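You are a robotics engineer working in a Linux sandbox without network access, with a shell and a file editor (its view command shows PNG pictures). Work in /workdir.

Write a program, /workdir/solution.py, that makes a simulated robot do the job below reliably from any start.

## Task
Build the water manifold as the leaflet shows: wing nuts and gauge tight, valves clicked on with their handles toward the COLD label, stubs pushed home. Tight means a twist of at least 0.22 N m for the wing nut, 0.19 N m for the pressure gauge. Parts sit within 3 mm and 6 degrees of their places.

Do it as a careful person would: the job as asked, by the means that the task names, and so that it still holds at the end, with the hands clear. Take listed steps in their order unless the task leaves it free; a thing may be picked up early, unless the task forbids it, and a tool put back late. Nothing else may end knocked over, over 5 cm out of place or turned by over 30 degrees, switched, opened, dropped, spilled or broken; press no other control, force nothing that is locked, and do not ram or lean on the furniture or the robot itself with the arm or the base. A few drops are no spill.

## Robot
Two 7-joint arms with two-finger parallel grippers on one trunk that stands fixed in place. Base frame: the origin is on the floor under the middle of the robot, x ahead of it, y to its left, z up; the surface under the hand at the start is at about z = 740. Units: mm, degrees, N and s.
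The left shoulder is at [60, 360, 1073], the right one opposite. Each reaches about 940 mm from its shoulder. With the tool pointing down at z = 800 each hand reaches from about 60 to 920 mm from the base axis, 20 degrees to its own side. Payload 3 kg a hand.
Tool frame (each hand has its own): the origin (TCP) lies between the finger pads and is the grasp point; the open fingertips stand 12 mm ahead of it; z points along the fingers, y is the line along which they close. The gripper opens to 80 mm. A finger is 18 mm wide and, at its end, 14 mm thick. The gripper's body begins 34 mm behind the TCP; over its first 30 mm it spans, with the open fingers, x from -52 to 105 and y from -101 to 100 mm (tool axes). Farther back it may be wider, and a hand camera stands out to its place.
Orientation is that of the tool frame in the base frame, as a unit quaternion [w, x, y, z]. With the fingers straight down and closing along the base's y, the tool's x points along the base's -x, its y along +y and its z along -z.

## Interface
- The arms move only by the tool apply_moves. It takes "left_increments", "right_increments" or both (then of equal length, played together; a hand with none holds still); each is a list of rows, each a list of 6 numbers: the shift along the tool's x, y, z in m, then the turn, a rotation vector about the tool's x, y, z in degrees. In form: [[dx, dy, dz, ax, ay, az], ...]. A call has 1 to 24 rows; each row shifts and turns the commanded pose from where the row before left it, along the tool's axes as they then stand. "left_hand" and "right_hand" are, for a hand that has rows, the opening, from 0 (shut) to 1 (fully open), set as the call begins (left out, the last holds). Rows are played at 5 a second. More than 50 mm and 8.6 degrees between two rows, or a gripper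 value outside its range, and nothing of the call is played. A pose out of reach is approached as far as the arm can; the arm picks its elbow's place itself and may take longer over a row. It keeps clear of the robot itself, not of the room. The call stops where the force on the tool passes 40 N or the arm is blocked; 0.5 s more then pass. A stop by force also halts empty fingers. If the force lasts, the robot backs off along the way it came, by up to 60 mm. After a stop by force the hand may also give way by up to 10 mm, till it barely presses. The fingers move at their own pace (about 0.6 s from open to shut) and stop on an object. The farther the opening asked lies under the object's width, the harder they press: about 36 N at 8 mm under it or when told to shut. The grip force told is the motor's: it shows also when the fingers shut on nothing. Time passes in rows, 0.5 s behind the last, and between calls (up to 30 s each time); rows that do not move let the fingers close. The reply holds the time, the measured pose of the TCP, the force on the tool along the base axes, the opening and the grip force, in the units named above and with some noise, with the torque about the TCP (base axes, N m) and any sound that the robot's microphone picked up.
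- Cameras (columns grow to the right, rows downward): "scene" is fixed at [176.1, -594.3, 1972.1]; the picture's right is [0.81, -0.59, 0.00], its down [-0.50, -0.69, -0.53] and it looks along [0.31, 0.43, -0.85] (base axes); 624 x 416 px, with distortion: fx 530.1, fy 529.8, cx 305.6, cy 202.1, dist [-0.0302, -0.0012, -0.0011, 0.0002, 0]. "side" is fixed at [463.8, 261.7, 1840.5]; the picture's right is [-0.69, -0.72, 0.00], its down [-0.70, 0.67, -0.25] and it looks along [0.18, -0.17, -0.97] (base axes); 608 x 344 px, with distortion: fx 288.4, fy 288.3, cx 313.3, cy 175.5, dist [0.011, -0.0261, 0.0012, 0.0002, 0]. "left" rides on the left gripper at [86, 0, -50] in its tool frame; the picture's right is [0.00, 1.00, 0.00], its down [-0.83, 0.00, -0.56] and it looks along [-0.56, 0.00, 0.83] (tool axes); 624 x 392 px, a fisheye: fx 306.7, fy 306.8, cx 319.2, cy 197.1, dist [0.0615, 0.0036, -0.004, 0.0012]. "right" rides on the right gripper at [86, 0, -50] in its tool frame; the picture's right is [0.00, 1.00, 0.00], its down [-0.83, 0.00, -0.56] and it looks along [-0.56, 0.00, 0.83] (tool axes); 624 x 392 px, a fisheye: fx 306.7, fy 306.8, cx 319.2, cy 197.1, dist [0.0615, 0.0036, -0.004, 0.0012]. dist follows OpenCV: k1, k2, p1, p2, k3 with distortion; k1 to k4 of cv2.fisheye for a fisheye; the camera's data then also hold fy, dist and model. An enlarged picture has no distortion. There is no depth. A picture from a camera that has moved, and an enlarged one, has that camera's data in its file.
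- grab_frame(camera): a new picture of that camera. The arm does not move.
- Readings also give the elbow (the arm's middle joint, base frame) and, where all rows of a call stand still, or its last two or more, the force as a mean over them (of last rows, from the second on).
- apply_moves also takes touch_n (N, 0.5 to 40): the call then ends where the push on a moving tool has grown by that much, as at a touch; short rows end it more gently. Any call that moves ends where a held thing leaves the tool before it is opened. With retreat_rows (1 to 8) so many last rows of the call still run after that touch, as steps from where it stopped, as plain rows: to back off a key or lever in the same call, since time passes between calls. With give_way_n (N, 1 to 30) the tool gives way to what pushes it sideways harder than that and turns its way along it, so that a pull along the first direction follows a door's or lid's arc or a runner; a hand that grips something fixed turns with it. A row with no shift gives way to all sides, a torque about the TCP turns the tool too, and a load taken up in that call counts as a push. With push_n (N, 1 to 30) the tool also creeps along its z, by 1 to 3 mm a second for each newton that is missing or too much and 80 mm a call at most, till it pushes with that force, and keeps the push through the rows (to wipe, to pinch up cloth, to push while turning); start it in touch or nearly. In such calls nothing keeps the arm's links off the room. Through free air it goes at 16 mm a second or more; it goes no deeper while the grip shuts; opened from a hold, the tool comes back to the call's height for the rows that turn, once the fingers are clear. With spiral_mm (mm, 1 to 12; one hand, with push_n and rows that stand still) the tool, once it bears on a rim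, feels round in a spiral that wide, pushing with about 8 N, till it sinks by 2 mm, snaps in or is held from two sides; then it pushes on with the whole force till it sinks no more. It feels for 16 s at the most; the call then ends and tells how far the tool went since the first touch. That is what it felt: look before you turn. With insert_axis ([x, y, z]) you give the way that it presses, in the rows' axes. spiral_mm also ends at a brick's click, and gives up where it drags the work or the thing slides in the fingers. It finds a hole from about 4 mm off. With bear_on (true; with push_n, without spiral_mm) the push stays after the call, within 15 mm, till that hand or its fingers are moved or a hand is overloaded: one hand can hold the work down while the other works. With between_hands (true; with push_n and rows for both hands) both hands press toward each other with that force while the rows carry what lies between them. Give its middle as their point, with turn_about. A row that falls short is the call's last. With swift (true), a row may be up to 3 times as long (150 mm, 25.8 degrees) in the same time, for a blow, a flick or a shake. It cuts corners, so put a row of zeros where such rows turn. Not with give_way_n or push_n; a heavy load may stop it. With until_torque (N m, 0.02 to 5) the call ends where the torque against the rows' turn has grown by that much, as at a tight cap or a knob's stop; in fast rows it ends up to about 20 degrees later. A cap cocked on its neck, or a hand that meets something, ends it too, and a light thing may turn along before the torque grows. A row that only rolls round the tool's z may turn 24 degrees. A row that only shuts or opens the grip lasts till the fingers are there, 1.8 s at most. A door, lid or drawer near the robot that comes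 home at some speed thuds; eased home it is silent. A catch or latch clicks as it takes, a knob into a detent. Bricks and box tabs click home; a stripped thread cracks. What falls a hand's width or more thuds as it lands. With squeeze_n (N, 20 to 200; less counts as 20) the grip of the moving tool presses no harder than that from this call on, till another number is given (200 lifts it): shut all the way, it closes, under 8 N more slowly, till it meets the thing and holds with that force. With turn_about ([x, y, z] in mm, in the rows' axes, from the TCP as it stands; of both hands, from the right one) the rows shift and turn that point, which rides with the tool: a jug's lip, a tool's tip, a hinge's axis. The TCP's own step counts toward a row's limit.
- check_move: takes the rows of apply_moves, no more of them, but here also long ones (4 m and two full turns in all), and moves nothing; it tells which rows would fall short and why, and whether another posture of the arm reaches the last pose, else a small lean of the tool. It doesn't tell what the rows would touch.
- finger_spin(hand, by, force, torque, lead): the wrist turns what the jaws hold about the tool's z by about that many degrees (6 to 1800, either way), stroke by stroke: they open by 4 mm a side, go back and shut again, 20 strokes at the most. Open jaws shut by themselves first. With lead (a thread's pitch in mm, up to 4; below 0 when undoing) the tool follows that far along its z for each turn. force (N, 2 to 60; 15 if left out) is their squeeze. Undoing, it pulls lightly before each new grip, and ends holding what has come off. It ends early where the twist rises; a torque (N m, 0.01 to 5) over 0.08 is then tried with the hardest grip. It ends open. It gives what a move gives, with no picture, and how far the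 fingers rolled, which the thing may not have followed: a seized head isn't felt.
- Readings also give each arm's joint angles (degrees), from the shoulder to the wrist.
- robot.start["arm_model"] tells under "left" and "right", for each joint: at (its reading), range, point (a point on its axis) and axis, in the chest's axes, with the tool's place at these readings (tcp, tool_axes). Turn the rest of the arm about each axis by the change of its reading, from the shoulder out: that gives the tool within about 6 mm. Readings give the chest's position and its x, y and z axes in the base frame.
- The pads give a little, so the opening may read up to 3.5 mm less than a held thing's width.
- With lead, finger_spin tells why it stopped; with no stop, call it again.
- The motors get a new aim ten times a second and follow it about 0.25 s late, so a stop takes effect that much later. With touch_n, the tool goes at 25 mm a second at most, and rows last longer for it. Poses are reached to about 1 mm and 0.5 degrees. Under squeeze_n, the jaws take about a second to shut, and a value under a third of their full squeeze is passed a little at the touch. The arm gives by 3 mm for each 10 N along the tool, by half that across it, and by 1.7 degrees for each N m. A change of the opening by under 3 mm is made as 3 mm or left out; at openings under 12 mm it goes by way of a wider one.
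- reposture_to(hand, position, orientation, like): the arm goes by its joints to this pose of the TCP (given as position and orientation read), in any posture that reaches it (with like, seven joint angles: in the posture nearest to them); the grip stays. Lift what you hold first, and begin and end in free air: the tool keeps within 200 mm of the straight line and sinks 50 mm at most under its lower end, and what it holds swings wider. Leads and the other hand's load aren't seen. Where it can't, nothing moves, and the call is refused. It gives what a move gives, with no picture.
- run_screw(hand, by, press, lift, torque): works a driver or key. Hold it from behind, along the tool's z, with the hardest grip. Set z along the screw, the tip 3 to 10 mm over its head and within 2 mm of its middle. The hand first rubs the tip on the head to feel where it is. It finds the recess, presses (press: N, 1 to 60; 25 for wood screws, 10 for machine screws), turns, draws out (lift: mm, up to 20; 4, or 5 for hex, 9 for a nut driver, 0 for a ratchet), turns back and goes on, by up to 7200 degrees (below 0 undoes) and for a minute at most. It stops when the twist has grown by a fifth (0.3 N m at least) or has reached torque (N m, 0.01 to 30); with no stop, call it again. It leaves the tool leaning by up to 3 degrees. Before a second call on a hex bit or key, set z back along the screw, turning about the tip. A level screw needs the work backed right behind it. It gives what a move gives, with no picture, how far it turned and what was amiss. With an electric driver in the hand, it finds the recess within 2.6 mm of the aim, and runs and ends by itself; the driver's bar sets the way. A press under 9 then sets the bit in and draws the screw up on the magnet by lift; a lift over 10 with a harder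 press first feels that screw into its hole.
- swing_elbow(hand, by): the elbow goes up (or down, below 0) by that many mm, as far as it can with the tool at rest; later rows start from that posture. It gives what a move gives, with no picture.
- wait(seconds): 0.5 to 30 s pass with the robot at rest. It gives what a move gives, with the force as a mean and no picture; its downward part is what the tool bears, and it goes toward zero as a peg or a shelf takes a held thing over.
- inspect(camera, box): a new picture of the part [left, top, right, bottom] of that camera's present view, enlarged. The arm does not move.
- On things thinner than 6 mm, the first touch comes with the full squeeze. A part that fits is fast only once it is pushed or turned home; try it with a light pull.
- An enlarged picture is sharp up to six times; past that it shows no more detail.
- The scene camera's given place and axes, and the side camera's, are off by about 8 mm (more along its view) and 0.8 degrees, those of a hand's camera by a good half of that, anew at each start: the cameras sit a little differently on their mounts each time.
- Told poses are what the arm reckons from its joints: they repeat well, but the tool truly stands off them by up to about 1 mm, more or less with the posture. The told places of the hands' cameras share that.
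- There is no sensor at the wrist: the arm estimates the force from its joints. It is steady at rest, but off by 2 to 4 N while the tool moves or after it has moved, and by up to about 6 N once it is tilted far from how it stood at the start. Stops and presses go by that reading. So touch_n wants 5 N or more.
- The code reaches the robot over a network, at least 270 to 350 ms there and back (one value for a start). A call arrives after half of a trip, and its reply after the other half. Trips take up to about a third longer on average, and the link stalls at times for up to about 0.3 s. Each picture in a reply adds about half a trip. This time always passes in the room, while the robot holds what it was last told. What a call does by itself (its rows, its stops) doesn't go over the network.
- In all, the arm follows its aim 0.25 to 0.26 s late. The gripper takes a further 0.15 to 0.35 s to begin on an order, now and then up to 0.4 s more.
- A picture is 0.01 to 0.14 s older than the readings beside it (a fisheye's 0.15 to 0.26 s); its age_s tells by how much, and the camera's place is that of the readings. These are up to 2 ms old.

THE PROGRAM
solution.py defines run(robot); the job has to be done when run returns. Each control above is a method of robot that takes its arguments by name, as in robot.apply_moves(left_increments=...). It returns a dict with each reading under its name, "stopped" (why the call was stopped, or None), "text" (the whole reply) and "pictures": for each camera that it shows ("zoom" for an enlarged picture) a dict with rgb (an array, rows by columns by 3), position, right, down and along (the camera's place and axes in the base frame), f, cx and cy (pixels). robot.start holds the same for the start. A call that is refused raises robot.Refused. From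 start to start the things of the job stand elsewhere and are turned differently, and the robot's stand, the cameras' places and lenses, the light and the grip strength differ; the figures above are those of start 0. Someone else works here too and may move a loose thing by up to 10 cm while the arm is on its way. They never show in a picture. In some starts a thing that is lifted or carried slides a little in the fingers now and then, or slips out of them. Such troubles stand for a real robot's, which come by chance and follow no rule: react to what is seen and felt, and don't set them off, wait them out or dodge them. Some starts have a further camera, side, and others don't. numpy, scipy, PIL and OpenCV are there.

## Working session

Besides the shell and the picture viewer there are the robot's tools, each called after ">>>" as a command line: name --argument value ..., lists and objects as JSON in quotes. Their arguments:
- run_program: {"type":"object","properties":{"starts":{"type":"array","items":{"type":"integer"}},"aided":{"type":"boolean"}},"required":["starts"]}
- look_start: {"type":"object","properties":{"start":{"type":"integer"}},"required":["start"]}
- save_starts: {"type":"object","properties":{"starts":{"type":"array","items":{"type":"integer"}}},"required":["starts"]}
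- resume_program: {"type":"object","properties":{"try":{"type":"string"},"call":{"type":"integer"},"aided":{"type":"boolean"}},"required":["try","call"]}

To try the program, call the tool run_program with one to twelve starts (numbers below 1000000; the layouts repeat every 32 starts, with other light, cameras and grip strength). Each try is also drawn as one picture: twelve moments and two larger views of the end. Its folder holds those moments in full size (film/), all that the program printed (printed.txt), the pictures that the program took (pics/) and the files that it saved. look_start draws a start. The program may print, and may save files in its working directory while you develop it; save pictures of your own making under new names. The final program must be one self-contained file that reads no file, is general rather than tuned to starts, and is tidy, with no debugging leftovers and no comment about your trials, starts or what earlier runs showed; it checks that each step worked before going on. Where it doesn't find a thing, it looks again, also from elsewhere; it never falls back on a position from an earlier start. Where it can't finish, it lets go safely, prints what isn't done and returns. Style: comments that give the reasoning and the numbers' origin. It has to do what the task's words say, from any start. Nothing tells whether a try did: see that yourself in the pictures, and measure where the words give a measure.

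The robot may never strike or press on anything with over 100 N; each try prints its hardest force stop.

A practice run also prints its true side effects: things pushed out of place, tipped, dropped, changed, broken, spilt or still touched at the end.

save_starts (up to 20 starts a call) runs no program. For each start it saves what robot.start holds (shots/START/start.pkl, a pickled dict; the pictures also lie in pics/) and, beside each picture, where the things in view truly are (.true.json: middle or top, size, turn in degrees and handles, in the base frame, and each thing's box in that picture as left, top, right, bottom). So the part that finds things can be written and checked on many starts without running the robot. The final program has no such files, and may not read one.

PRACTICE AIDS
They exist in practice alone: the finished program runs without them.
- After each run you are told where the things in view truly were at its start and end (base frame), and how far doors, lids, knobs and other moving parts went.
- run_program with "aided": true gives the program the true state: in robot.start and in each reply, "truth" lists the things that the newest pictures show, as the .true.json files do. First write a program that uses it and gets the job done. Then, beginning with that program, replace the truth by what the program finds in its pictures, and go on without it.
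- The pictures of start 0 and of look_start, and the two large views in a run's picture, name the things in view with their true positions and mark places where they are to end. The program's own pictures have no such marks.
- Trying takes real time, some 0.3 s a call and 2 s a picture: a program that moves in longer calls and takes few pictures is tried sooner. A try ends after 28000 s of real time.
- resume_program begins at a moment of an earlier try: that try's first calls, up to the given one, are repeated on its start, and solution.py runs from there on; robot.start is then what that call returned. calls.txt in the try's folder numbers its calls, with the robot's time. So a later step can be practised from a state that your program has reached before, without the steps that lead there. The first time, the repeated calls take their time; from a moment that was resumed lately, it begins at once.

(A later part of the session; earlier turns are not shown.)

>>> run_program --starts '[232,72,8,40,104,136,168,10,234]'

```text
start 232: the program ran to its end; ended at 109 s after 34 calls; force stops 0; side effects: none; picture: runs/042_start232/film.png
truly, at the start (base frame, mm): manifold backboard middle [409.0, 0.0, 775.0], turned 90.0 degrees; cold manifold middle [728.0, 11.0, 761.0], turned -84.0 degrees; pipe stub middle [634.0, -99.0, 793.0], turned -102.0 degrees; pipe stub middle [615.0, -189.0, 793.0], turned -102.0 degrees; pipe stub middle [605.0, -234.0, 793.0], turned -102.0 degrees; hot manifold middle [806.0, 51.0, 761.0], turned -92.0 degrees; pipe stub middle [624.0, -144.0, 793.0], turned -102.0 degrees; pipe stub middle [595.0, -279.0, 793.0], turned -102.0 degrees; clamp strap middle [453.0, -329.0, 748.0], turned 3.0 degrees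; clamp strap middle [729.0, -371.0, 748.0], turned 4.0 degrees; shutoff valve middle [380.0, 237.0, 756.0], turned -128.0 degrees; shutoff valve middle [690.0, 431.0, 751.0], turned 24.0 degrees; shutoff valve middle [375.0, 423.0, 755.0], turned 147.0 degrees; shutoff valve middle [468.0, 447.0, 757.0], turned 32.0 degrees; shutoff valve middle [618.0, 168.0, 751.0], turned 55.0 degrees; wing nut middle [899.0, -117.0, 749.0], turned -39.0 degrees
truly, at the end (base frame, mm): manifold backboard middle [409.0, 0.0, 775.0], turned 90.0 degrees; cold manifold middle [728.0, 11.0, 761.0], turned -84.0 degrees; pipe stub middle [634.0, -99.0, 793.0], turned -102.0 degrees; pipe stub middle [615.0, -189.0, 793.0], turned -102.0 degrees; pipe stub middle [605.0, -234.0, 793.0], turned -102.0 degrees; hot manifold middle [806.0, 51.0, 761.0], turned -92.0 degrees; pipe stub middle [624.0, -144.0, 793.0], turned -102.0 degrees; pipe stub middle [595.0, -279.0, 793.0], turned -102.0 degrees; clamp strap middle [453.0, -329.0, 748.0], turned 3.0 degrees; clamp strap middle [729.0, -371.0, 748.0], turned 4.0 degrees; shutoff valve middle [380.0, 237.0, 756.0], turned -128.0 degrees; shutoff valve middle [690.0, 431.0, 751.0], turned 24.0 degrees; shutoff valve middle [375.0, 423.0, 755.0], turned 147.0 degrees; shutoff valve middle [468.0, 447.0, 757.0], turned 32.0 degrees; shutoff valve middle [618.0, 168.0, 751.0], turned 55.0 degrees; wing nut middle [913.0, -123.0, 747.0], turned -30.0 degrees
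before [ 904.5 -115.4  747.7] hold (70, np.float64(30.0), np.float64(114.0), array([-8.3, -3.7,  9. ]), array([-76.6, -64.3,   0. ]))
end t 108 calls 34 setbacks 0 done 0/17

start 72: the program ran to its end; ended at 99 s after 31 calls; force stops 0; side effects: none; picture: runs/042_start72/film.png
truly, at the start (base frame, mm): manifold backboard middle [409.0, 0.0, 775.0], turned 90.0 degrees; cold manifold middle [728.0, 11.0, 761.0], turned -84.0 degrees; pipe stub middle [634.0, -99.0, 793.0], turned -102.0 degrees; pipe stub middle [615.0, -189.0, 793.0], turned -102.0 degrees; pipe stub middle [605.0, -234.0, 793.0], turned -102.0 degrees; hot manifold middle [806.0, 51.0, 761.0], turned -92.0 degrees; pipe stub middle [624.0, -144.0, 793.0], turned -102.0 degrees; pipe stub middle [595.0, -279.0, 793.0], turned -102.0 degrees; clamp strap middle [453.0, -329.0, 748.0], turned 3.0 degrees; clamp strap middle [729.0, -371.0, 748.0], turned 4.0 degrees; shutoff valve middle [380.0, 237.0, 756.0], turned -128.0 degrees; shutoff valve middle [690.0, 431.0, 751.0], turned 24.0 degrees; shutoff valve middle [375.0, 423.0, 755.0], turned 147.0 degrees; shutoff valve middle [468.0, 447.0, 757.0], turned 32.0 degrees; shutoff valve middle [618.0, 168.0, 751.0], turned 55.0 degrees; wing nut middle [899.0, -117.0, 749.0], turned -39.0 degrees
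truly, at the end (base frame, mm): manifold backboard middle [409.0, 0.0, 775.0], turned 90.0 degrees; cold manifold middle [728.0, 11.0, 761.0], turned -84.0 degrees; pipe stub middle [634.0, -99.0, 793.0], turned -102.0 degrees; pipe stub middle [615.0, -189.0, 793.0], turned -102.0 degrees; pipe stub middle [605.0, -234.0, 793.0], turned -102.0 degrees; hot manifold middle [806.0, 51.0, 761.0], turned -92.0 degrees; pipe stub middle [624.0, -144.0, 793.0], turned -102.0 degrees; pipe stub middle [595.0, -279.0, 793.0], turned -102.0 degrees; clamp strap middle [453.0, -329.0, 748.0], turned 3.0 degrees; clamp strap middle [729.0, -371.0, 748.0], turned 4.0 degrees; shutoff valve middle [380.0, 237.0, 756.0], turned -128.0 degrees; shutoff valve middle [690.0, 431.0, 751.0], turned 24.0 degrees; shutoff valve middle [375.0, 423.0, 755.0], turned 147.0 degrees; shutoff valve middle [468.0, 447.0, 757.0], turned 32.0 degrees; shutoff valve middle [618.0, 168.0, 751.0], turned 55.0 degrees; wing nut middle [852.0, -153.0, 749.0], turned -42.0 degrees
before [ 897.9 -118.   748.7] hold (70, np.float64(30.0), np.float64(126.0), array([-4.9, -3.6,  8. ]), array([-46. , -38.6,   0. ]))
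end t 98 calls 31 setbacks 0 done 0/17

start 8: the program ran to its end; ended at 98 s after 31 calls; force stops 0; side effects: none; picture: runs/042_start8/film.png
truly, at the start (base frame, mm): manifold backboard middle [409.0, 0.0, 775.0], turned 90.0 degrees; cold manifold middle [728.0, 11.0, 761.0], turned -84.0 degrees; pipe stub middle [634.0, -99.0, 793.0], turned -102.0 degrees; pipe stub middle [615.0, -189.0, 793.0], turned -102.0 degrees; pipe stub middle [605.0, -234.0, 793.0], turned -102.0 degrees; hot manifold middle [806.0, 51.0, 761.0], turned -92.0 degrees; pipe stub middle [624.0, -144.0, 793.0], turned -102.0 degrees; pipe stub middle [595.0, -279.0, 793.0], turned -102.0 degrees; clamp strap middle [453.0, -329.0, 748.0], turned 3.0 degrees; clamp strap middle [729.0, -371.0, 748.0], turned 4.0 degrees; shutoff valve middle [380.0, 237.0, 756.0], turned -128.0 degrees; shutoff valve middle [690.0, 431.0, 751.0], turned 24.0 degrees; shutoff valve middle [375.0, 423.0, 755.0], turned 147.0 degrees; shutoff valve middle [468.0, 447.0, 757.0], turned 32.0 degrees; shutoff valve middle [618.0, 168.0, 751.0], turned 55.0 degrees; wing nut middle [899.0, -117.0, 749.0], turned -39.0 degrees
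truly, at the end (base frame, mm): manifold backboard middle [409.0, 0.0, 775.0], turned 90.0 degrees; cold manifold middle [728.0, 11.0, 761.0], turned -84.0 degrees; pipe stub middle [634.0, -99.0, 793.0], turned -102.0 degrees; pipe stub middle [615.0, -189.0, 793.0], turned -102.0 degrees; pipe stub middle [605.0, -234.0, 793.0], turned -102.0 degrees; hot manifold middle [806.0, 51.0, 761.0], turned -92.0 degrees; pipe stub middle [624.0, -144.0, 793.0], turned -102.0 degrees; pipe stub middle [595.0, -279.0, 793.0], turned -102.0 degrees; clamp strap middle [453.0, -329.0, 748.0], turned 3.0 degrees; clamp strap middle [729.0, -371.0, 748.0], turned 4.0 degrees; shutoff valve middle [380.0, 237.0, 756.0], turned -128.0 degrees; shutoff valve middle [690.0, 431.0, 751.0], turned 24.0 degrees; shutoff valve middle [375.0, 423.0, 755.0], turned 147.0 degrees; shutoff valve middle [468.0, 447.0, 757.0], turned 32.0 degrees; shutoff valve middle [618.0, 168.0, 751.0], turned 55.0 degrees; wing nut middle [852.0, -154.0, 749.0], turned -40.0 degrees
before [ 899.9 -118.6  749. ] hold (70, np.float64(30.0), np.float64(126.0), array([-7.4, -5.3,  7.7]), array([-46. , -38.6,   0. ]))
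end t 98 calls 31 setbacks 0 done 0/17

start 40: the program ran to its end; ended at 98 s after 30 calls; force stops 0; side effects: none; picture: runs/042_start40/film.png
truly, at the start (base frame, mm): manifold backboard middle [409.0, 0.0, 775.0], turned 90.0 degrees; cold manifold middle [728.0, 11.0, 761.0], turned -84.0 degrees; pipe stub middle [634.0, -99.0, 793.0], turned -102.0 degrees; pipe stub middle [615.0, -189.0, 793.0], turned -102.0 degrees; pipe stub middle [605.0, -234.0, 793.0], turned -102.0 degrees; hot manifold middle [806.0, 51.0, 761.0], turned -92.0 degrees; pipe stub middle [624.0, -144.0, 793.0], turned -102.0 degrees; pipe stub middle [595.0, -279.0, 793.0], turned -102.0 degrees; clamp strap middle [453.0, -329.0, 748.0], turned 3.0 degrees; clamp strap middle [729.0, -371.0, 748.0], turned 4.0 degrees; shutoff valve middle [380.0, 237.0, 756.0], turned -128.0 degrees; shutoff valve middle [690.0, 431.0, 751.0], turned 24.0 degrees; shutoff valve middle [375.0, 423.0, 755.0], turned 147.0 degrees; shutoff valve middle [468.0, 447.0, 757.0], turned 32.0 degrees; shutoff valve middle [618.0, 168.0, 751.0], turned 55.0 degrees; wing nut middle [899.0, -117.0, 749.0], turned -39.0 degrees
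truly, at the end (base frame, mm): manifold backboard middle [409.0, 0.0, 775.0], turned 90.0 degrees; cold manifold middle [728.0, 11.0, 761.0], turned -84.0 degrees; pipe stub middle [634.0, -99.0, 793.0], turned -102.0 degrees; pipe stub middle [615.0, -189.0, 793.0], turned -102.0 degrees; pipe stub middle [605.0, -234.0, 793.0], turned -102.0 degrees; hot manifold middle [806.0, 51.0, 761.0], turned -92.0 degrees; pipe stub middle [624.0, -144.0, 793.0], turned -102.0 degrees; pipe stub middle [595.0, -279.0, 793.0], turned -102.0 degrees; clamp strap middle [453.0, -329.0, 748.0], turned 3.0 degrees; clamp strap middle [729.0, -371.0, 748.0], turned 4.0 degrees; shutoff valve middle [380.0, 237.0, 756.0], turned -128.0 degrees; shutoff valve middle [690.0, 431.0, 751.0], turned 24.0 degrees; shutoff valve middle [375.0, 423.0, 755.0], turned 147.0 degrees; shutoff valve middle [468.0, 447.0, 757.0], turned 32.0 degrees; shutoff valve middle [618.0, 168.0, 751.0], turned 55.0 degrees; wing nut middle [852.0, -154.0, 749.0], turned -40.0 degrees
before [ 899.5 -116.9  749.2] hold (70, np.float64(30.0), np.float64(126.0), array([-7.4, -5.3,  7.5]), array([-46. , -38.6,   0. ]))
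end t 97 calls 30 setbacks 0 done 0/17

start 104: the program ran to its end; ended at 102 s after 31 calls; force stops 0; side effects: none; picture: runs/042_start104/film.png
truly, at the start (base frame, mm): manifold backboard middle [409.0, 0.0, 775.0], turned 90.0 degrees; cold manifold middle [728.0, 11.0, 761.0], turned -84.0 degrees; pipe stub middle [634.0, -99.0, 793.0], turned -102.0 degrees; pipe stub middle [615.0, -189.0, 793.0], turned -102.0 degrees; pipe stub middle [605.0, -234.0, 793.0], turned -102.0 degrees; hot manifold middle [806.0, 51.0, 761.0], turned -92.0 degrees; pipe stub middle [624.0, -144.0, 793.0], turned -102.0 degrees; pipe stub middle [595.0, -279.0, 793.0], turned -102.0 degrees; clamp strap middle [453.0, -329.0, 748.0], turned 3.0 degrees; clamp strap middle [729.0, -371.0, 748.0], turned 4.0 degrees; shutoff valve middle [380.0, 237.0, 756.0], turned -128.0 degrees; shutoff valve middle [690.0, 431.0, 751.0], turned 24.0 degrees; shutoff valve middle [375.0, 423.0, 755.0], turned 147.0 degrees; shutoff valve middle [468.0, 447.0, 757.0], turned 32.0 degrees; shutoff valve middle [618.0, 168.0, 751.0], turned 55.0 degrees; wing nut middle [899.0, -117.0, 749.0], turned -39.0 degrees
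truly, at the end (base frame, mm): manifold backboard middle [409.0, 0.0, 775.0], turned 90.0 degrees; cold manifold middle [728.0, 11.0, 761.0], turned -84.0 degrees; pipe stub middle [634.0, -99.0, 793.0], turned -102.0 degrees; pipe stub middle [615.0, -189.0, 793.0], turned -102.0 degrees; pipe stub middle [605.0, -234.0, 793.0], turned -102.0 degrees; hot manifold middle [806.0, 51.0, 761.0], turned -92.0 degrees; pipe stub middle [624.0, -144.0, 793.0], turned -102.0 degrees; pipe stub middle [595.0, -279.0, 793.0], turned -102.0 degrees; clamp strap middle [453.0, -329.0, 748.0], turned 3.0 degrees; clamp strap middle [729.0, -371.0, 748.0], turned 4.0 degrees; shutoff valve middle [380.0, 237.0, 756.0], turned -128.0 degrees; shutoff valve middle [690.0, 431.0, 751.0], turned 24.0 degrees; shutoff valve middle [375.0, 423.0, 755.0], turned 147.0 degrees; shutoff valve middle [468.0, 447.0, 757.0], turned 32.0 degrees; shutoff valve middle [618.0, 168.0, 751.0], turned 55.0 degrees; wing nut middle [853.0, -155.0, 749.0], turned -40.0 degrees
before [ 898.9 -117.1  749. ] hold (70, np.float64(30.0), np.float64(129.0), array([-7.1, -5.7,  7.7]), array([-46. , -38.6,   0. ]))
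end t 101 calls 31 setbacks 0 done 0/17

start 136: the program ran to its end; ended at 98 s after 31 calls; force stops 0; side effects: none; picture: runs/042_start136/film.png
truly, at the start (base frame, mm): manifold backboard middle [409.0, 0.0, 775.0], turned 90.0 degrees; cold manifold middle [728.0, 11.0, 761.0], turned -84.0 degrees; pipe stub middle [634.0, -99.0, 793.0], turned -102.0 degrees; pipe stub middle [615.0, -189.0, 793.0], turned -102.0 degrees; pipe stub middle [605.0, -234.0, 793.0], turned -102.0 degrees; hot manifold middle [806.0, 51.0, 761.0], turned -92.0 degrees; pipe stub middle [624.0, -144.0, 793.0], turned -102.0 degrees; pipe stub middle [595.0, -279.0, 793.0], turned -102.0 degrees; clamp strap middle [453.0, -329.0, 748.0], turned 3.0 degrees; clamp strap middle [729.0, -371.0, 748.0], turned 4.0 degrees; shutoff valve middle [380.0, 237.0, 756.0], turned -128.0 degrees; shutoff valve middle [690.0, 431.0, 751.0], turned 24.0 degrees; shutoff valve middle [375.0, 423.0, 755.0], turned 147.0 degrees; shutoff valve middle [468.0, 447.0, 757.0], turned 32.0 degrees; shutoff valve middle [618.0, 168.0, 751.0], turned 55.0 degrees; wing nut middle [899.0, -117.0, 749.0], turned -39.0 degrees
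truly, at the end (base frame, mm): manifold backboard middle [409.0, 0.0, 775.0], turned 90.0 degrees; cold manifold middle [728.0, 11.0, 761.0], turned -84.0 degrees; pipe stub middle [634.0, -99.0, 793.0], turned -102.0 degrees; pipe stub middle [615.0, -189.0, 793.0], turned -102.0 degrees; pipe stub middle [605.0, -234.0, 793.0], turned -102.0 degrees; hot manifold middle [806.0, 51.0, 761.0], turned -92.0 degrees; pipe stub middle [624.0, -144.0, 793.0], turned -102.0 degrees; pipe stub middle [595.0, -279.0, 793.0], turned -102.0 degrees; clamp strap middle [453.0, -329.0, 748.0], turned 3.0 degrees; clamp strap middle [729.0, -371.0, 748.0], turned 4.0 degrees; shutoff valve middle [380.0, 237.0, 756.0], turned -128.0 degrees; shutoff valve middle [690.0, 431.0, 751.0], turned 24.0 degrees; shutoff valve middle [375.0, 423.0, 755.0], turned 147.0 degrees; shutoff valve middle [468.0, 447.0, 757.0], turned 32.0 degrees; shutoff valve middle [618.0, 168.0, 751.0], turned 55.0 degrees; wing nut middle [853.0, -154.0, 749.0], turned -40.0 degrees
before [ 901.1 -117.7  749. ] hold (70, np.float64(30.0), np.float64(123.0), array([-7.6, -5. ,  7.7]), array([-46. , -38.6,   0. ]))
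end t 97 calls 31 setbacks 0 done 0/17

start 168: the program ran to its end; ended at 98 s after 31 calls; force stops 0; side effects: none; picture: runs/042_start168/film.png
truly, at the start (base frame, mm): manifold backboard middle [409.0, 0.0, 775.0], turned 90.0 degrees; cold manifold middle [728.0, 11.0, 761.0], turned -84.0 degrees; pipe stub middle [634.0, -99.0, 793.0], turned -102.0 degrees; pipe stub middle [615.0, -189.0, 793.0], turned -102.0 degrees; pipe stub middle [605.0, -234.0, 793.0], turned -102.0 degrees; hot manifold middle [806.0, 52.0, 761.0], turned -92.0 degrees; pipe stub middle [624.0, -144.0, 793.0], turned -102.0 degrees; pipe stub middle [595.0, -279.0, 793.0], turned -102.0 degrees; clamp strap middle [453.0, -329.0, 748.0], turned 3.0 degrees; clamp strap middle [729.0, -371.0, 748.0], turned 4.0 degrees; shutoff valve middle [380.0, 237.0, 756.0], turned -128.0 degrees; shutoff valve middle [690.0, 432.0, 751.0], turned 24.0 degrees; shutoff valve middle [374.0, 423.0, 755.0], turned 147.0 degrees; shutoff valve middle [468.0, 447.0, 757.0], turned 32.0 degrees; shutoff valve middle [617.0, 169.0, 751.0], turned 55.0 degrees; wing nut middle [899.0, -117.0, 749.0], turned -39.0 degrees
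truly, at the end (base frame, mm): manifold backboard middle [409.0, 0.0, 775.0], turned 90.0 degrees; cold manifold middle [728.0, 11.0, 761.0], turned -84.0 degrees; pipe stub middle [634.0, -99.0, 793.0], turned -102.0 degrees; pipe stub middle [615.0, -189.0, 793.0], turned -102.0 degrees; pipe stub middle [605.0, -234.0, 793.0], turned -102.0 degrees; hot manifold middle [806.0, 52.0, 761.0], turned -92.0 degrees; pipe stub middle [624.0, -144.0, 793.0], turned -102.0 degrees; pipe stub middle [595.0, -279.0, 793.0], turned -102.0 degrees; clamp strap middle [453.0, -329.0, 748.0], turned 3.0 degrees; clamp strap middle [729.0, -371.0, 748.0], turned 4.0 degrees; shutoff valve middle [380.0, 237.0, 756.0], turned -128.0 degrees; shutoff valve middle [690.0, 432.0, 751.0], turned 24.0 degrees; shutoff valve middle [374.0, 423.0, 755.0], turned 147.0 degrees; shutoff valve middle [468.0, 447.0, 757.0], turned 32.0 degrees; shutoff valve middle [617.0, 169.0, 751.0], turned 55.0 degrees; wing nut middle [854.0, -155.0, 749.0], turned -40.0 degrees
before [ 898.8 -117.6  748.8] hold (70, np.float64(30.0), np.float64(129.0), array([-7.1, -5.7,  7.9]), array([-46. , -38.6,   0. ]))
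end t 97 calls 31 setbacks 0 done 0/17

start 10: the program ran to its end; ended at 104 s after 35 calls; force stops 0; side effects: none; picture: runs/042_start10/film.png
truly, at the start (base frame, mm): manifold backboard middle [600.0, 0.0, 775.0], turned -90.0 degrees; cold manifold middle [747.0, -12.0, 761.0], turned -91.0 degrees; pipe stub middle [617.0, -221.0, 793.0], turned -71.0 degrees; pipe stub middle [647.0, -308.0, 793.0], turned -71.0 degrees; pipe stub middle [661.0, -352.0, 793.0], turned -71.0 degrees; hot manifold middle [829.0, 5.0, 761.0], turned -100.0 degrees; pipe stub middle [632.0, -264.0, 793.0], turned -71.0 degrees; pipe stub middle [676.0, -395.0, 793.0], turned -71.0 degrees; clamp strap middle [475.0, -46.0, 748.0], turned -4.0 degrees; clamp strap middle [491.0, -412.0, 748.0], turned 70.0 degrees; shutoff valve middle [498.0, 365.0, 753.0], turned -137.0 degrees; shutoff valve middle [574.0, 298.0, 761.0], turned -75.0 degrees; shutoff valve middle [752.0, 362.0, 751.0], turned 55.0 degrees; shutoff valve middle [437.0, 97.0, 751.0], turned -179.0 degrees; shutoff valve middle [476.0, 437.0, 751.0], turned -58.0 degrees; wing nut middle [391.0, -317.0, 749.0], turned 28.0 degrees
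truly, at the end (base frame, mm): manifold backboard middle [600.0, 0.0, 775.0], turned -90.0 degrees; cold manifold middle [747.0, -12.0, 761.0], turned -91.0 degrees; pipe stub middle [617.0, -221.0, 793.0], turned -71.0 degrees; pipe stub middle [647.0, -308.0, 793.0], turned -71.0 degrees; pipe stub middle [661.0, -352.0, 793.0], turned -71.0 degrees; hot manifold middle [829.0, 5.0, 761.0], turned -100.0 degrees; pipe stub middle [632.0, -264.0, 793.0], turned -71.0 degrees; pipe stub middle [676.0, -395.0, 793.0], turned -71.0 degrees; clamp strap middle [475.0, -46.0, 748.0], turned -4.0 degrees; clamp strap middle [491.0, -412.0, 748.0], turned 70.0 degrees; shutoff valve middle [472.0, 313.0, 751.0], turned 26.0 degrees; shutoff valve middle [574.0, 298.0, 761.0], turned -75.0 degrees; shutoff valve middle [752.0, 362.0, 751.0], turned 55.0 degrees; shutoff valve middle [437.0, 97.0, 751.0], turned -179.0 degrees; shutoff valve middle [476.0, 437.0, 751.0], turned -58.0 degrees; wing nut middle [391.0, -317.0, 749.0], turned 28.0 degrees
before [497.6 364.6 752.9] hold (70, np.float64(10.0), np.float64(123.0), array([-5.8, -3.8, 11.9]), array([-30., -52.,   0.]))
end t 103 calls 35 setbacks 0 done 0/17

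start 234: the program ran to its end; ended at 104 s after 35 calls; force stops 0; side effects: none; picture: runs/042_start234/film.png
truly, at the start (base frame, mm): manifold backboard middle [600.0, 0.0, 775.0], turned -90.0 degrees; cold manifold middle [747.0, -12.0, 761.0], turned -91.0 degrees; pipe stub middle [617.0, -221.0, 793.0], turned -71.0 degrees; pipe stub middle [647.0, -308.0, 793.0], turned -71.0 degrees; pipe stub middle [662.0, -351.0, 793.0], turned -71.0 degrees; hot manifold middle [829.0, 5.0, 761.0], turned -100.0 degrees; pipe stub middle [632.0, -264.0, 793.0], turned -71.0 degrees; pipe stub middle [676.0, -395.0, 793.0], turned -71.0 degrees; clamp strap middle [475.0, -46.0, 748.0], turned -4.0 degrees; clamp strap middle [492.0, -412.0, 748.0], turned 70.0 degrees; shutoff valve middle [498.0, 365.0, 753.0], turned -137.0 degrees; shutoff valve middle [573.0, 299.0, 761.0], turned -75.0 degrees; shutoff valve middle [752.0, 363.0, 751.0], turned 55.0 degrees; shutoff valve middle [437.0, 98.0, 751.0], turned -179.0 degrees; shutoff valve middle [476.0, 438.0, 751.0], turned -58.0 degrees; wing nut middle [391.0, -317.0, 749.0], turned 28.0 degrees
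truly, at the end (base frame, mm): manifold backboard middle [600.0, 0.0, 775.0], turned -90.0 degrees; cold manifold middle [747.0, -12.0, 761.0], turned -91.0 degrees; pipe stub middle [617.0, -221.0, 793.0], turned -71.0 degrees; pipe stub middle [647.0, -308.0, 793.0], turned -71.0 degrees; pipe stub middle [662.0, -351.0, 793.0], turned -71.0 degrees; hot manifold middle [829.0, 5.0, 761.0], turned -100.0 degrees; pipe stub middle [632.0, -264.0, 793.0], turned -71.0 degrees; pipe stub middle [676.0, -395.0, 793.0], turned -71.0 degrees; clamp strap middle [475.0, -46.0, 748.0], turned -4.0 degrees; clamp strap middle [492.0, -412.0, 748.0], turned 70.0 degrees; shutoff valve middle [498.0, 365.0, 753.0], turned -137.0 degrees; shutoff valve middle [573.0, 299.0, 761.0], turned -75.0 degrees; shutoff valve middle [752.0, 363.0, 751.0], turned 55.0 degrees; shutoff valve middle [437.0, 98.0, 751.0], turned -179.0 degrees; shutoff valve middle [476.0, 438.0, 751.0], turned -58.0 degrees; wing nut middle [391.0, -317.0, 749.0], turned 28.0 degrees
before [497.  364.8 753.6] hold (70, np.float64(10.0), np.float64(123.0), array([-5.8, -3.8, 11.7]), array([-30., -52.,   0.]))
end t 103 calls 35 setbacks 0 done 0/17
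```

```bash
cd /workdir && for s in 232 72 234 10; do echo "--- $s"; grep -A16 "== drag" runs/042_start$s/log.txt | cut -c1-230 | sed 's/right joints allow.*//; s/left joints allow.*//'; done; grep "wing nut\|mounts" runs/042_start232/log.txt | head; ls runs/042_start232/pics | grep png | tr '\n' ' '
```

```text
--- 232
== drag @23 t 45 right    
#24 cpu 37.3 t 80.0 r n20 d448 a150 {'hand': 1.0} p [ 895.1 -118.9  829.3] F [-0.9  2.2 -0.2] Mz 0.14 o 80.1 q [21, 70, -10, 54, 23, 28, -21] 
== see_loose @24 t 80 right 
#25 cpu 0.0 pic right [201, 22, 433, 253]
      fit wing nut (10, 5) q 0.25 e 0.00 [ 10.5   6.7  -9.  -18.8  17.7   1.2]
      fit wing nut (6, 3) q 0.05 e 0.00 [ 0.2  3.3  0.1  0.  -0.  -9.1]
      fit wing nut (6, 3) q 0.20 e 0.00 [-1.   0.4 -0.5 -0.  -0.   0.7]
      fit wing nut (10, 5) q 0.50 e 0.00 [-5.4 -2.   0.7  0.7  0.4 -8.7]
      fit wing nut (6, 3) q 0.49 e 0.00 [ 0.2  0.1  0.6  0.2  0.  -0.4]
      fit wing nut (6, 3) q 0.49 e 0.00 [-5.1 -1.9  0.5  0.2  0.1 -9.1]
#26 cpu 0.8 t 86.3 r n10 d76 a0 {'touch_n': 5, 'hand': 0.88} p [ 890.  -121.3  758.7] F [0.3 2.3 1.5] Mz 0.27 o 70.0 q [20, 79, -8, 46, 22, 26, -21] 
#27 cpu 0.0 t 88.0 r n1 d0 a0 {'hand': 0.0} p [ 890.  -121.3  758.8] F [0.2 2.1 1.5] Mz 0.27 o 0.0 q [20, 79, -8, 46, 22, 26, -21] 
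#28 cpu 0.0 t 93.1 r n21 d100 a0 {'touch_n': 10} p [ 813.  -185.8  759.3] F [0.2 1.6 1.3] Mz 0.19 o 0.0 q [15, 58, 1, 86, 31, 7, -39] 
#29 cpu 0.0 t 94.8 r n1 d0 a0 {'hand': 0.88} p [ 813.  -185.7  759.2] F [0.2 1.5 1.3] Mz 0.20 o 69.7 q [15, 58, 1, 86, 31, 7, -39] 
#30 cpu 0.1 t 99.9 r n21 d173 a136 {'hand': 1.0} p [ 838.5 -189.4  923.8] F [-1.2  1.1 -1.8] Mz 0.08 o 79.5 q [12, 49, 4, 70, -16, 51, -133] 
#31 cpu 0.0 pic right [125, 3, 513, 391]
#32 cpu 0.1 t 106.1 r n24 d25 a195 {'hand': 1.0} p [ 824.1 -168.6  923.5] F [0.9 0.8 1.8] Mz 0.20 o 79.5 q [21, 54, -16, 61, 26, 65, 39] 
--- 72
== drag @23 t 44 right    
#24 cpu 38.3 t 79.8 r n19 d445 a139 {'hand': 1.0} p [ 896.7 -122.6  830. ] F [-0.1 -1.2 -1.9] Mz 0.16 o 80.0 q [17, 70, -4, 51, 24, 32, -37] 
== see_loose @24 t 80 right 
#25 cpu 0.0 pic right [207, 9, 446, 249]
      fit wing nut (10, 5) q 0.51 e 0.00 [-0.7  0.8  0.5  0.3  0.1  1.4]
      fit wing nut (6, 3) q 0.51 e 0.00 [-0.  -0.   0.2  0.1  0.  -0.2]
      fit wing nut (6, 3) q 0.51 e 0.00 [-0.7  0.8  0.2  0.1  0.   1.2]
#26 cpu 0.1 t 86.3 r n10 d77 a0 {'touch_n': 5, 'hand': 0.88} p [ 893.  -120.7  757.1] F [ 0.7 -0.3 -0.5] Mz 0.06 o 70.0 q [16, 82, -2, 40, 23, 31, -36] 
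#27 cpu 0.0 t 88.2 r n1 d0 a0 {'hand': 0.0} p [ 892.9 -120.4  757.1] F [ 0.5 -1.  -0.7] Mz 0.28 o 42.4 q [16, 82, -2, 40, 23, 31, -36] 
#28 cpu 0.0 t 91.4 r n12 d60 a0 {'touch_n': 10} p [ 846.3 -157.8  756.8] F [ 1.4 -0.8 -1.2] Mz 0.13 o 42.4 q [14, 65, 2, 72, 31, 17, -49] 
#29 cpu 0.0 t 92.9 r n1 d0 a0 {'hand': 0.88} p [ 846.3 -157.8  757.8] F [ 1.4 -1.1 -1.3] Mz 0.05 o 70.3 q [14, 65, 2, 72, 31, 17, -49] 
#30 cpu 0.1 t 98.0 r n21 d173 a139 {'hand': 1.0} p [ 869.6 -158.   924.2] F [-0.6 -0.7 -1.6] Mz -0.04 o 80.0 q [12, 58, 6, 53, -14, 55, -149] 
#31 cpu 0.0 pic right [125, 3, 513, 391]
--- 234
== drag @23 t 45 left    
#24 cpu 38.5 t 81.3 r n24 d399 a171  p [ 419.6 -559.3 1051.8] F [0.3 1.1 1.2] Mz -0.01 o 80.0 q [-26, -22, -3, 145, -1, 58, -28] 
#25 cpu 0.0 t 82.8 reposture_tor n1 d0 a0 {'position': [420.0, -560.0, 1050.0], 'orientation': [0.0, 0.0, 1.0, 0.0], 'like': [-10, -23, -18, 145, -8, 58, -23]} p [ 420.2 -560.5 1050.5] F [-0.3  1.   0.6] Mz -0.01 o 80.0 q [-11, -2
#26 cpu 0.0 t 85.9 l n11 d321 a35 {'hand': 1.0} p [491.9 361.4 828.5] F [-1.4  0.5 -1.3] Mz 0.07 o 80.0 q [4, 12, -4, 144, 11, 32, 22] 
== see_loose @26 t 86 left 
#27 cpu 0.0 pic left [205, 115, 433, 343]
      fit blue valve (10, 5) q 0.75 e 0.00 [ 0.3 -0.8  1.  -1.3  1.7  0.3]
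      fit blue valve (6, 3) q 0.52 e 0.00 [-0.3 -0.4  0.3  1.  -1.7  0.1]
      fit blue valve (6, 3) q 0.53 e 0.00 [ 0.9  0.6 -1.  -8.1  9.  -0.4]
      fit blue valve (6, 3) q 0.52 e 0.00 [ 0.1 -0.1 -0.3 -1.9  1.2 -0.5]
      fit blue valve (6, 3) q 0.20 e 0.00 [ -0.9  -0.7  -1.    9.1 -12.4  -0.7]
      fit blue valve (6, 3) q 0.32 e 0.00 [ 1.1  0.7 -0.3  6.9 -9.9 -0.7]
      fit blue valve (6, 3) q 0.20 e 0.00 [ 0.1 -0.  -0.2 -0.4 -0.7 -0.4]
      fit blue valve (6, 3) q 0.61 e 0.00 [-0.3 -0.   1.2 -0.  -0.1  1. ]
      fit blue valve (6, 3) q 0.61 e 0.00 [-0.  -0.9  1.2 -0.  -0.1  1.2]
#28 cpu 0.3 t 90.0 l n10 d63 a0 {'touch_n': 5, 'hand': 0.88} p [491.4 360.4 798.8] F [ 1.3  1.7 -1.1] Mz 0.12 o 70.1 q [3, 17, -3, 144, 14, 29, 20] 
#29 cpu 0.0 t 91.7 l n1 d0 a0 {'hand': 0.0} p [491.5 360.4 798.8] F [ 1.4  1.7 -1.4] Mz 0.12 o 0.0 q [3, 17, -3, 144, 14, 29, 20] 
--- 10
== drag @23 t 44 left    
#24 cpu 42.3 t 79.8 r n24 d399 a171  p [ 419.7 -558.4 1050. ] F [ 1.2 -1.4 -1. ] Mz -0.02 o 79.9 q [-25, -22, -4, 145, -1, 57, -28] 
#25 cpu 0.0 t 81.2 reposture_tor n1 d0 a0 {'position': [420.0, -560.0, 1050.0], 'orientation': [0.0, 0.0, 1.0, 0.0], 'like': [-10, -23, -18, 145, -8, 58, -23]} p [ 419.9 -559.7 1049.9] F [-1.1 -1.4 -0.3] Mz -0.17 o 79.9 q [-10, -2
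#26 cpu 0.0 t 84.2 l n11 d321 a35 {'hand': 1.0} p [491.9 361.  828.8] F [-0.9 -0.7  0.2] Mz -0.12 o 79.9 q [3, 12, -4, 144, 11, 33, 23] 
== see_loose @26 t 84 left 
#27 cpu 0.0 pic left [205, 116, 431, 342]
      fit blue valve (10, 5) q 0.73 e 0.00 [ 0.3 -0.1  0.8 -1.6  1.8  0.2]
      fit blue valve (6, 3) q 0.52 e 0.00 [ 0.1 -0.2 -0.  -0.7 -1.3 -0. ]
      fit blue valve (6, 3) q 0.59 e 0.00 [-1.  -0.8  1.  10.  -9.5  0.4]
      fit blue valve (6, 3) q 0.49 e 0.00 [-0.  -0.  -0.1 -0.8  0.9  0. ]
      fit blue valve (6, 3) q 0.20 e 0.00 [ 0.3  0.2  0.1 -2.5  2.8 -0. ]
      fit blue valve (6, 3) q 0.49 e 0.00 [  1.5   1.1  -0.1  11.2 -14.5  -0.5]
      fit blue valve (6, 3) q 0.20 e 0.00 [-0.  -0.   0.4 -2.5  3.2  0.1]
      fit blue valve (6, 3) q 0.62 e 0.00 [-0.3 -0.   0.1 -0.1  0.   1.1]
      fit blue valve (6, 3) q 0.62 e 0.00 [ 0.  -0.1  0.1 -0.1  0.   1.4]
#28 cpu 0.3 t 89.8 l n10 d64 a0 {'touch_n': 5, 'hand': 0.88} p [492.2 360.8 765.7] F [ 1.2 -0.8 -0.7] Mz -0.24 o 70.0 q [2, 23, -2, 142, 15, 24, 19] 
#29 cpu 0.0 t 91.9 l n1 d0 a0 {'hand': 0.0} p [492.3 360.8 765.8] F [ 1.2 -0.5 -0.2] Mz -0.26 o 55.8 q [2, 23, -2, 142, 15, 24, 19] 
    wing nut [ 821.9 -266.4  748.7] tilt 90
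    wing nut [ 904.5 -115.4  747.7] tilt 122
    missing [] mounts [array([ 5.7,  2.1, -8.7, -0.3,  0. , -0.3]), array([-1.9, -2.4,  7.4,  0.2, -0.3,  0.3])]
      fit wing nut (10, 5) q 0.25 e 0.00 [ 10.5   6.7  -9.  -18.8  17.7   1.2]
      fit wing nut (6, 3) q 0.05 e 0.00 [ 0.2  3.3  0.1  0.  -0.  -9.1]
      fit wing nut (6, 3) q 0.20 e 0.00 [-1.   0.4 -0.5 -0.  -0.   0.7]
      fit wing nut (10, 5) q 0.50 e 0.00 [-5.4 -2.   0.7  0.7  0.4 -8.7]
      fit wing nut (6, 3) q 0.49 e 0.00 [ 0.2  0.1  0.6  0.2  0.  -0.4]
      fit wing nut (6, 3) q 0.49 e 0.00 [-5.1 -1.9  0.5  0.2  0.1 -9.1]
000_left.png 000_right.png 000_scene.png 000_side.png 004_zoom.png 006_zoom.png 009_zoom.png 011_zoom.png 014_zoom.png 019_zoom.png 022_zoom.png 024_zoom.png 027_zoom.png 029_zoom.png 032_zoom.png 041_zoom.png 045_zoom.png 
```

```bash
cd /workdir && grep "^#28\|^#29\|^#30" runs/042_start234/log.txt | cut -c1-520; grep -n "def drag" -A22 src/j_job.py; git -C /workdir status 2>/dev/null | head -3; diff old/src_0650/i_plan.py src/i_plan.py
```

```text
#28 cpu 0.3 t 90.0 l n10 d63 a0 {'touch_n': 5, 'hand': 0.88} p [491.4 360.4 798.8] F [ 1.3  1.7 -1.1] Mz 0.12 o 70.1 q [3, 17, -3, 144, 14, 29, 20] left joints allow a turn about the tool's z of: [280.0, -130.0] stopped in row 4 (left hand): the force on the tool changed by as much as was asked; the commanded pose now lies on the row's line, as far along as the tool got
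#29 cpu 0.0 t 91.7 l n1 d0 a0 {'hand': 0.0} p [491.5 360.4 798.8] F [ 1.4  1.7 -1.4] Mz 0.12 o 0.0 q [3, 17, -3, 144, 14, 29, 20] left joints allow a turn about the tool's z of: [280.0, -130.0]
#30 cpu 0.0 t 94.9 l n12 d60 a0 {'touch_n': 10} p [461.7 308.2 798.5] F [2.3 1.7 0.3] Mz 0.05 o 0.0 q [7, 14, 0, 149, 16, 26, 25] left joints allow a turn about the tool's z of: [290.0, -100.0]
336:    def drag(self, arm, thing, tool, opening, step):
337-        """Draws a thing along the bench, between the fingers or else under their shut tips, which
338-        hold better than the wood; with no step, it is lifted and put aside. How it has turned on the
339-        way is for a new survey to tell."""
340-        self.travel(arm, tool, opening=80)
341-        self.at_hand, before = thing, thing.middle
342-        self.see_loose(arm, thing)
343-        self.scene.failed.append(tool)
344-        arm.descend(shift(*thing.middle - before - 4 * UP * (not opening)) @ tool, 12, touch=5, opening=opening)
345-        arm.rest(opening=0)
346-        if step is None:
347-            arm.load, arm.hold = thing, inv(thing.T) @ arm.aim
348-            self.free_hand(arm)
349-        else:
350-            pressing = dict(touch_n=10) if opening else dict(push_n=5, insert_axis=(-arm.aim[2, :3]).tolist())
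351-            arm.move(step @ arm.aim, stride=5, **pressing)
352-            thing.put(step @ thing.T)
353-            if opening:
354-                self.let_go(arm, opening)
355-        self.survey()
356-
357-    def grip(self, arm, width, thing, opening=0):
358-        arm.rest(opening=opening)
174c174
< def rough_holds(thing, around):
---
> def rough_holds(thing, around, arms):
177c177,182
<     leaning = lambda lean, x, z: shift(*thing.middle) @ turn('z', ROUND) @ turn('y', lean) @ DOWN @ shift(x, 0, z)
---
>     yaws = shift(*thing.middle) @ turn('z', range(0, 360, 3))
>     leaning = lambda lean, x, z: yaws @ turn('y', lean) @ DOWN @ shift(x, 0, z)
>     # Mostly a sample of the poses will do, but at the edge of reach the few that are left are all needed.
>     poses = np.vstack([leaning(lean, x, 0) for lean in range(-45, 46, 5) for x in np.linspace(-14, 14, 9)])
>     poses = poses[np.any([arm.reach.spans(poses, 720) for arm in arms], 0)]
>     poses = np.random.default_rng(0).permutation(poses)[:2500]
180d184
<         tools = np.vstack([leaning(lean, x, 0) for lean in range(-45, 46, 5) for x in (0, -7, 7, -14, 14)])
182,184c186,193
<         room = np.min([finger_room(tools, narrower, around) for narrower in range(opening, 0, -20)], 0)
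<         tools = shift(z=2.5 - np.minimum(room, 15)) @ tools
<         caught = (np.abs(apply(inv(tools) @ thing.T, thing.shape.skin[:200])) < [7, opening / 2, 9]).all(2).sum(1)
---
>         room = np.min([finger_room(poses, narrower, around) for narrower in range(opening, 0, -20)], 0)
>         tools = shift(z=1.8 - np.minimum(room, 15)) @ poses
>         points = apply(inv(tools) @ thing.T, np.vstack([thing.shape.skin[:200], thing.shape.corners]))
>         caught = (np.abs(points[:, :200]) < [7, opening / 2, 9]).all(2).sum(1)
>         # Unless the pads cover it well where it is widest, they may squeeze it out.
>         x, y, z = points.T
>         cover = np.min([np.where(side > side.max(0) - 1, np.minimum(9 - np.abs(x), 12 - z), 0).max(0)
>                         for side in (y, -y)], 0)
186,188c195,197
<         costs.append(np.where(caught > 4, 4 - 4 * caught / (caught.max() + 1) + (70 - opening) / 25, np.inf)
<                      + crowding(tools, opening, Relief([thing], around)))
<     shut = np.vstack([leaning(lean, 9 * np.sign(lean), -12) for lean in (25, -25, 12, -12, 40, -40)])
---
>         costs.append(np.where(caught > 4, 3 - 3 * caught / (caught.max(initial=0) + 1), np.inf) + 3 * ramp(cover, 6, 0)
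>                      + (70 - opening) / 25 + crowding(tools, opening, Relief([thing], around)))
>     shut = np.vstack([leaning(lean, 9 * np.sign(lean), -12)[::3] for lean in (25, -25, 12, -12, 40, -40)])
190c199
<     costs.append(6 + np.abs(lean_of(shut) - 25) / 10 + crowding(shift(z=2) @ picks[-1], 0, around))
---
>     costs.append(8 + np.abs(lean_of(shut) - 25) / 10 + crowding(shift(z=2) @ picks[-1], 0, around))
244,245c253,254
<         """For each arm, its best rough holds."""
<         holds, relief = rough_holds(self.thing, self.around), Relief([self.thing], self.around)
---
>         """For each arm, its best rough holds; as these need not be met exactly, it may stretch farther."""
>         holds, relief = rough_holds(self.thing, self.around, self.arms), Relief([self.thing], self.around)
247c256
<         return [(arm, holds.charged(arm.reach.strain(holds.picks, relief))[:60]) for arm in self.arms]
---
>         return [(arm, holds.charged(arm.reach.strain(holds.picks, relief, 715))[:60]) for arm in self.arms]
252,257c261,265
<         thing = self.thing
<         outline = apply(thing.T, thing.shape.skin[:150])
<         # The ways that lead toward the middle of the bench come first.
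<         ways = sorted(turn('z', range(0, 360, 20))[:, :3, 0], key=lambda way: way @ (thing.middle - HOME[:3, 3]))
<         for length, way in itertools.product((60, 100, 30), ways):
<             path, step = outline + np.linspace(10, length + 8, 12)[:, None, None] * way, shift(*length * way)
---
>         thing, options = self.thing, []
>         outline, outward = apply(thing.T, thing.shape.skin[:150]), unit((thing.middle - HOME[:3, 3]) * [1, 1, 0])
>         ways = turn('z', range(0, 360, 20))[:, :3, 0]
>         for (length, cost), way in itertools.product(((60, 0), (100, 2), (30, 3)), ways):
>             path, able = outline + np.linspace(10, length + 8, 12)[:, None, None] * way, []
260d267
<             able = []
263,268c270,277
<                 holds = holds.charged(np.max([arm.reach.strain(tools, self.around)
<                                               + crowding(tools, holds.openings, self.around) for tools in ends], 0))
<                 able += [(holds.costs[0], arm, holds[0])] if len(holds) else []
<             if able and self.plan(step=step):
<                 _, arm, hold = min(able, key=lambda option: option[0])
<                 return arm, thing, hold.picks, hold.openings, step
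---
>                 ease = np.max([arm.reach.strain(tools, self.around)
>                                + crowding(tools, holds.openings, self.around) for tools in ends], 0)
>                 # A sure hold counts most; after that, a way that leads toward the middle of the bench.
>                 able += [(hold, arm, length * way) for hold in holds.charged(ease / 3 + cost + way @ outward)[:1]]
>             options += sorted(able, key=lambda option: option[0].costs)[:1]
>         for hold, arm, step in sorted(options, key=lambda option: option[0].costs):
>             if self.plan(step=shift(*step)):
>                 return arm, thing, hold.picks, hold.openings, shift(*step)
```

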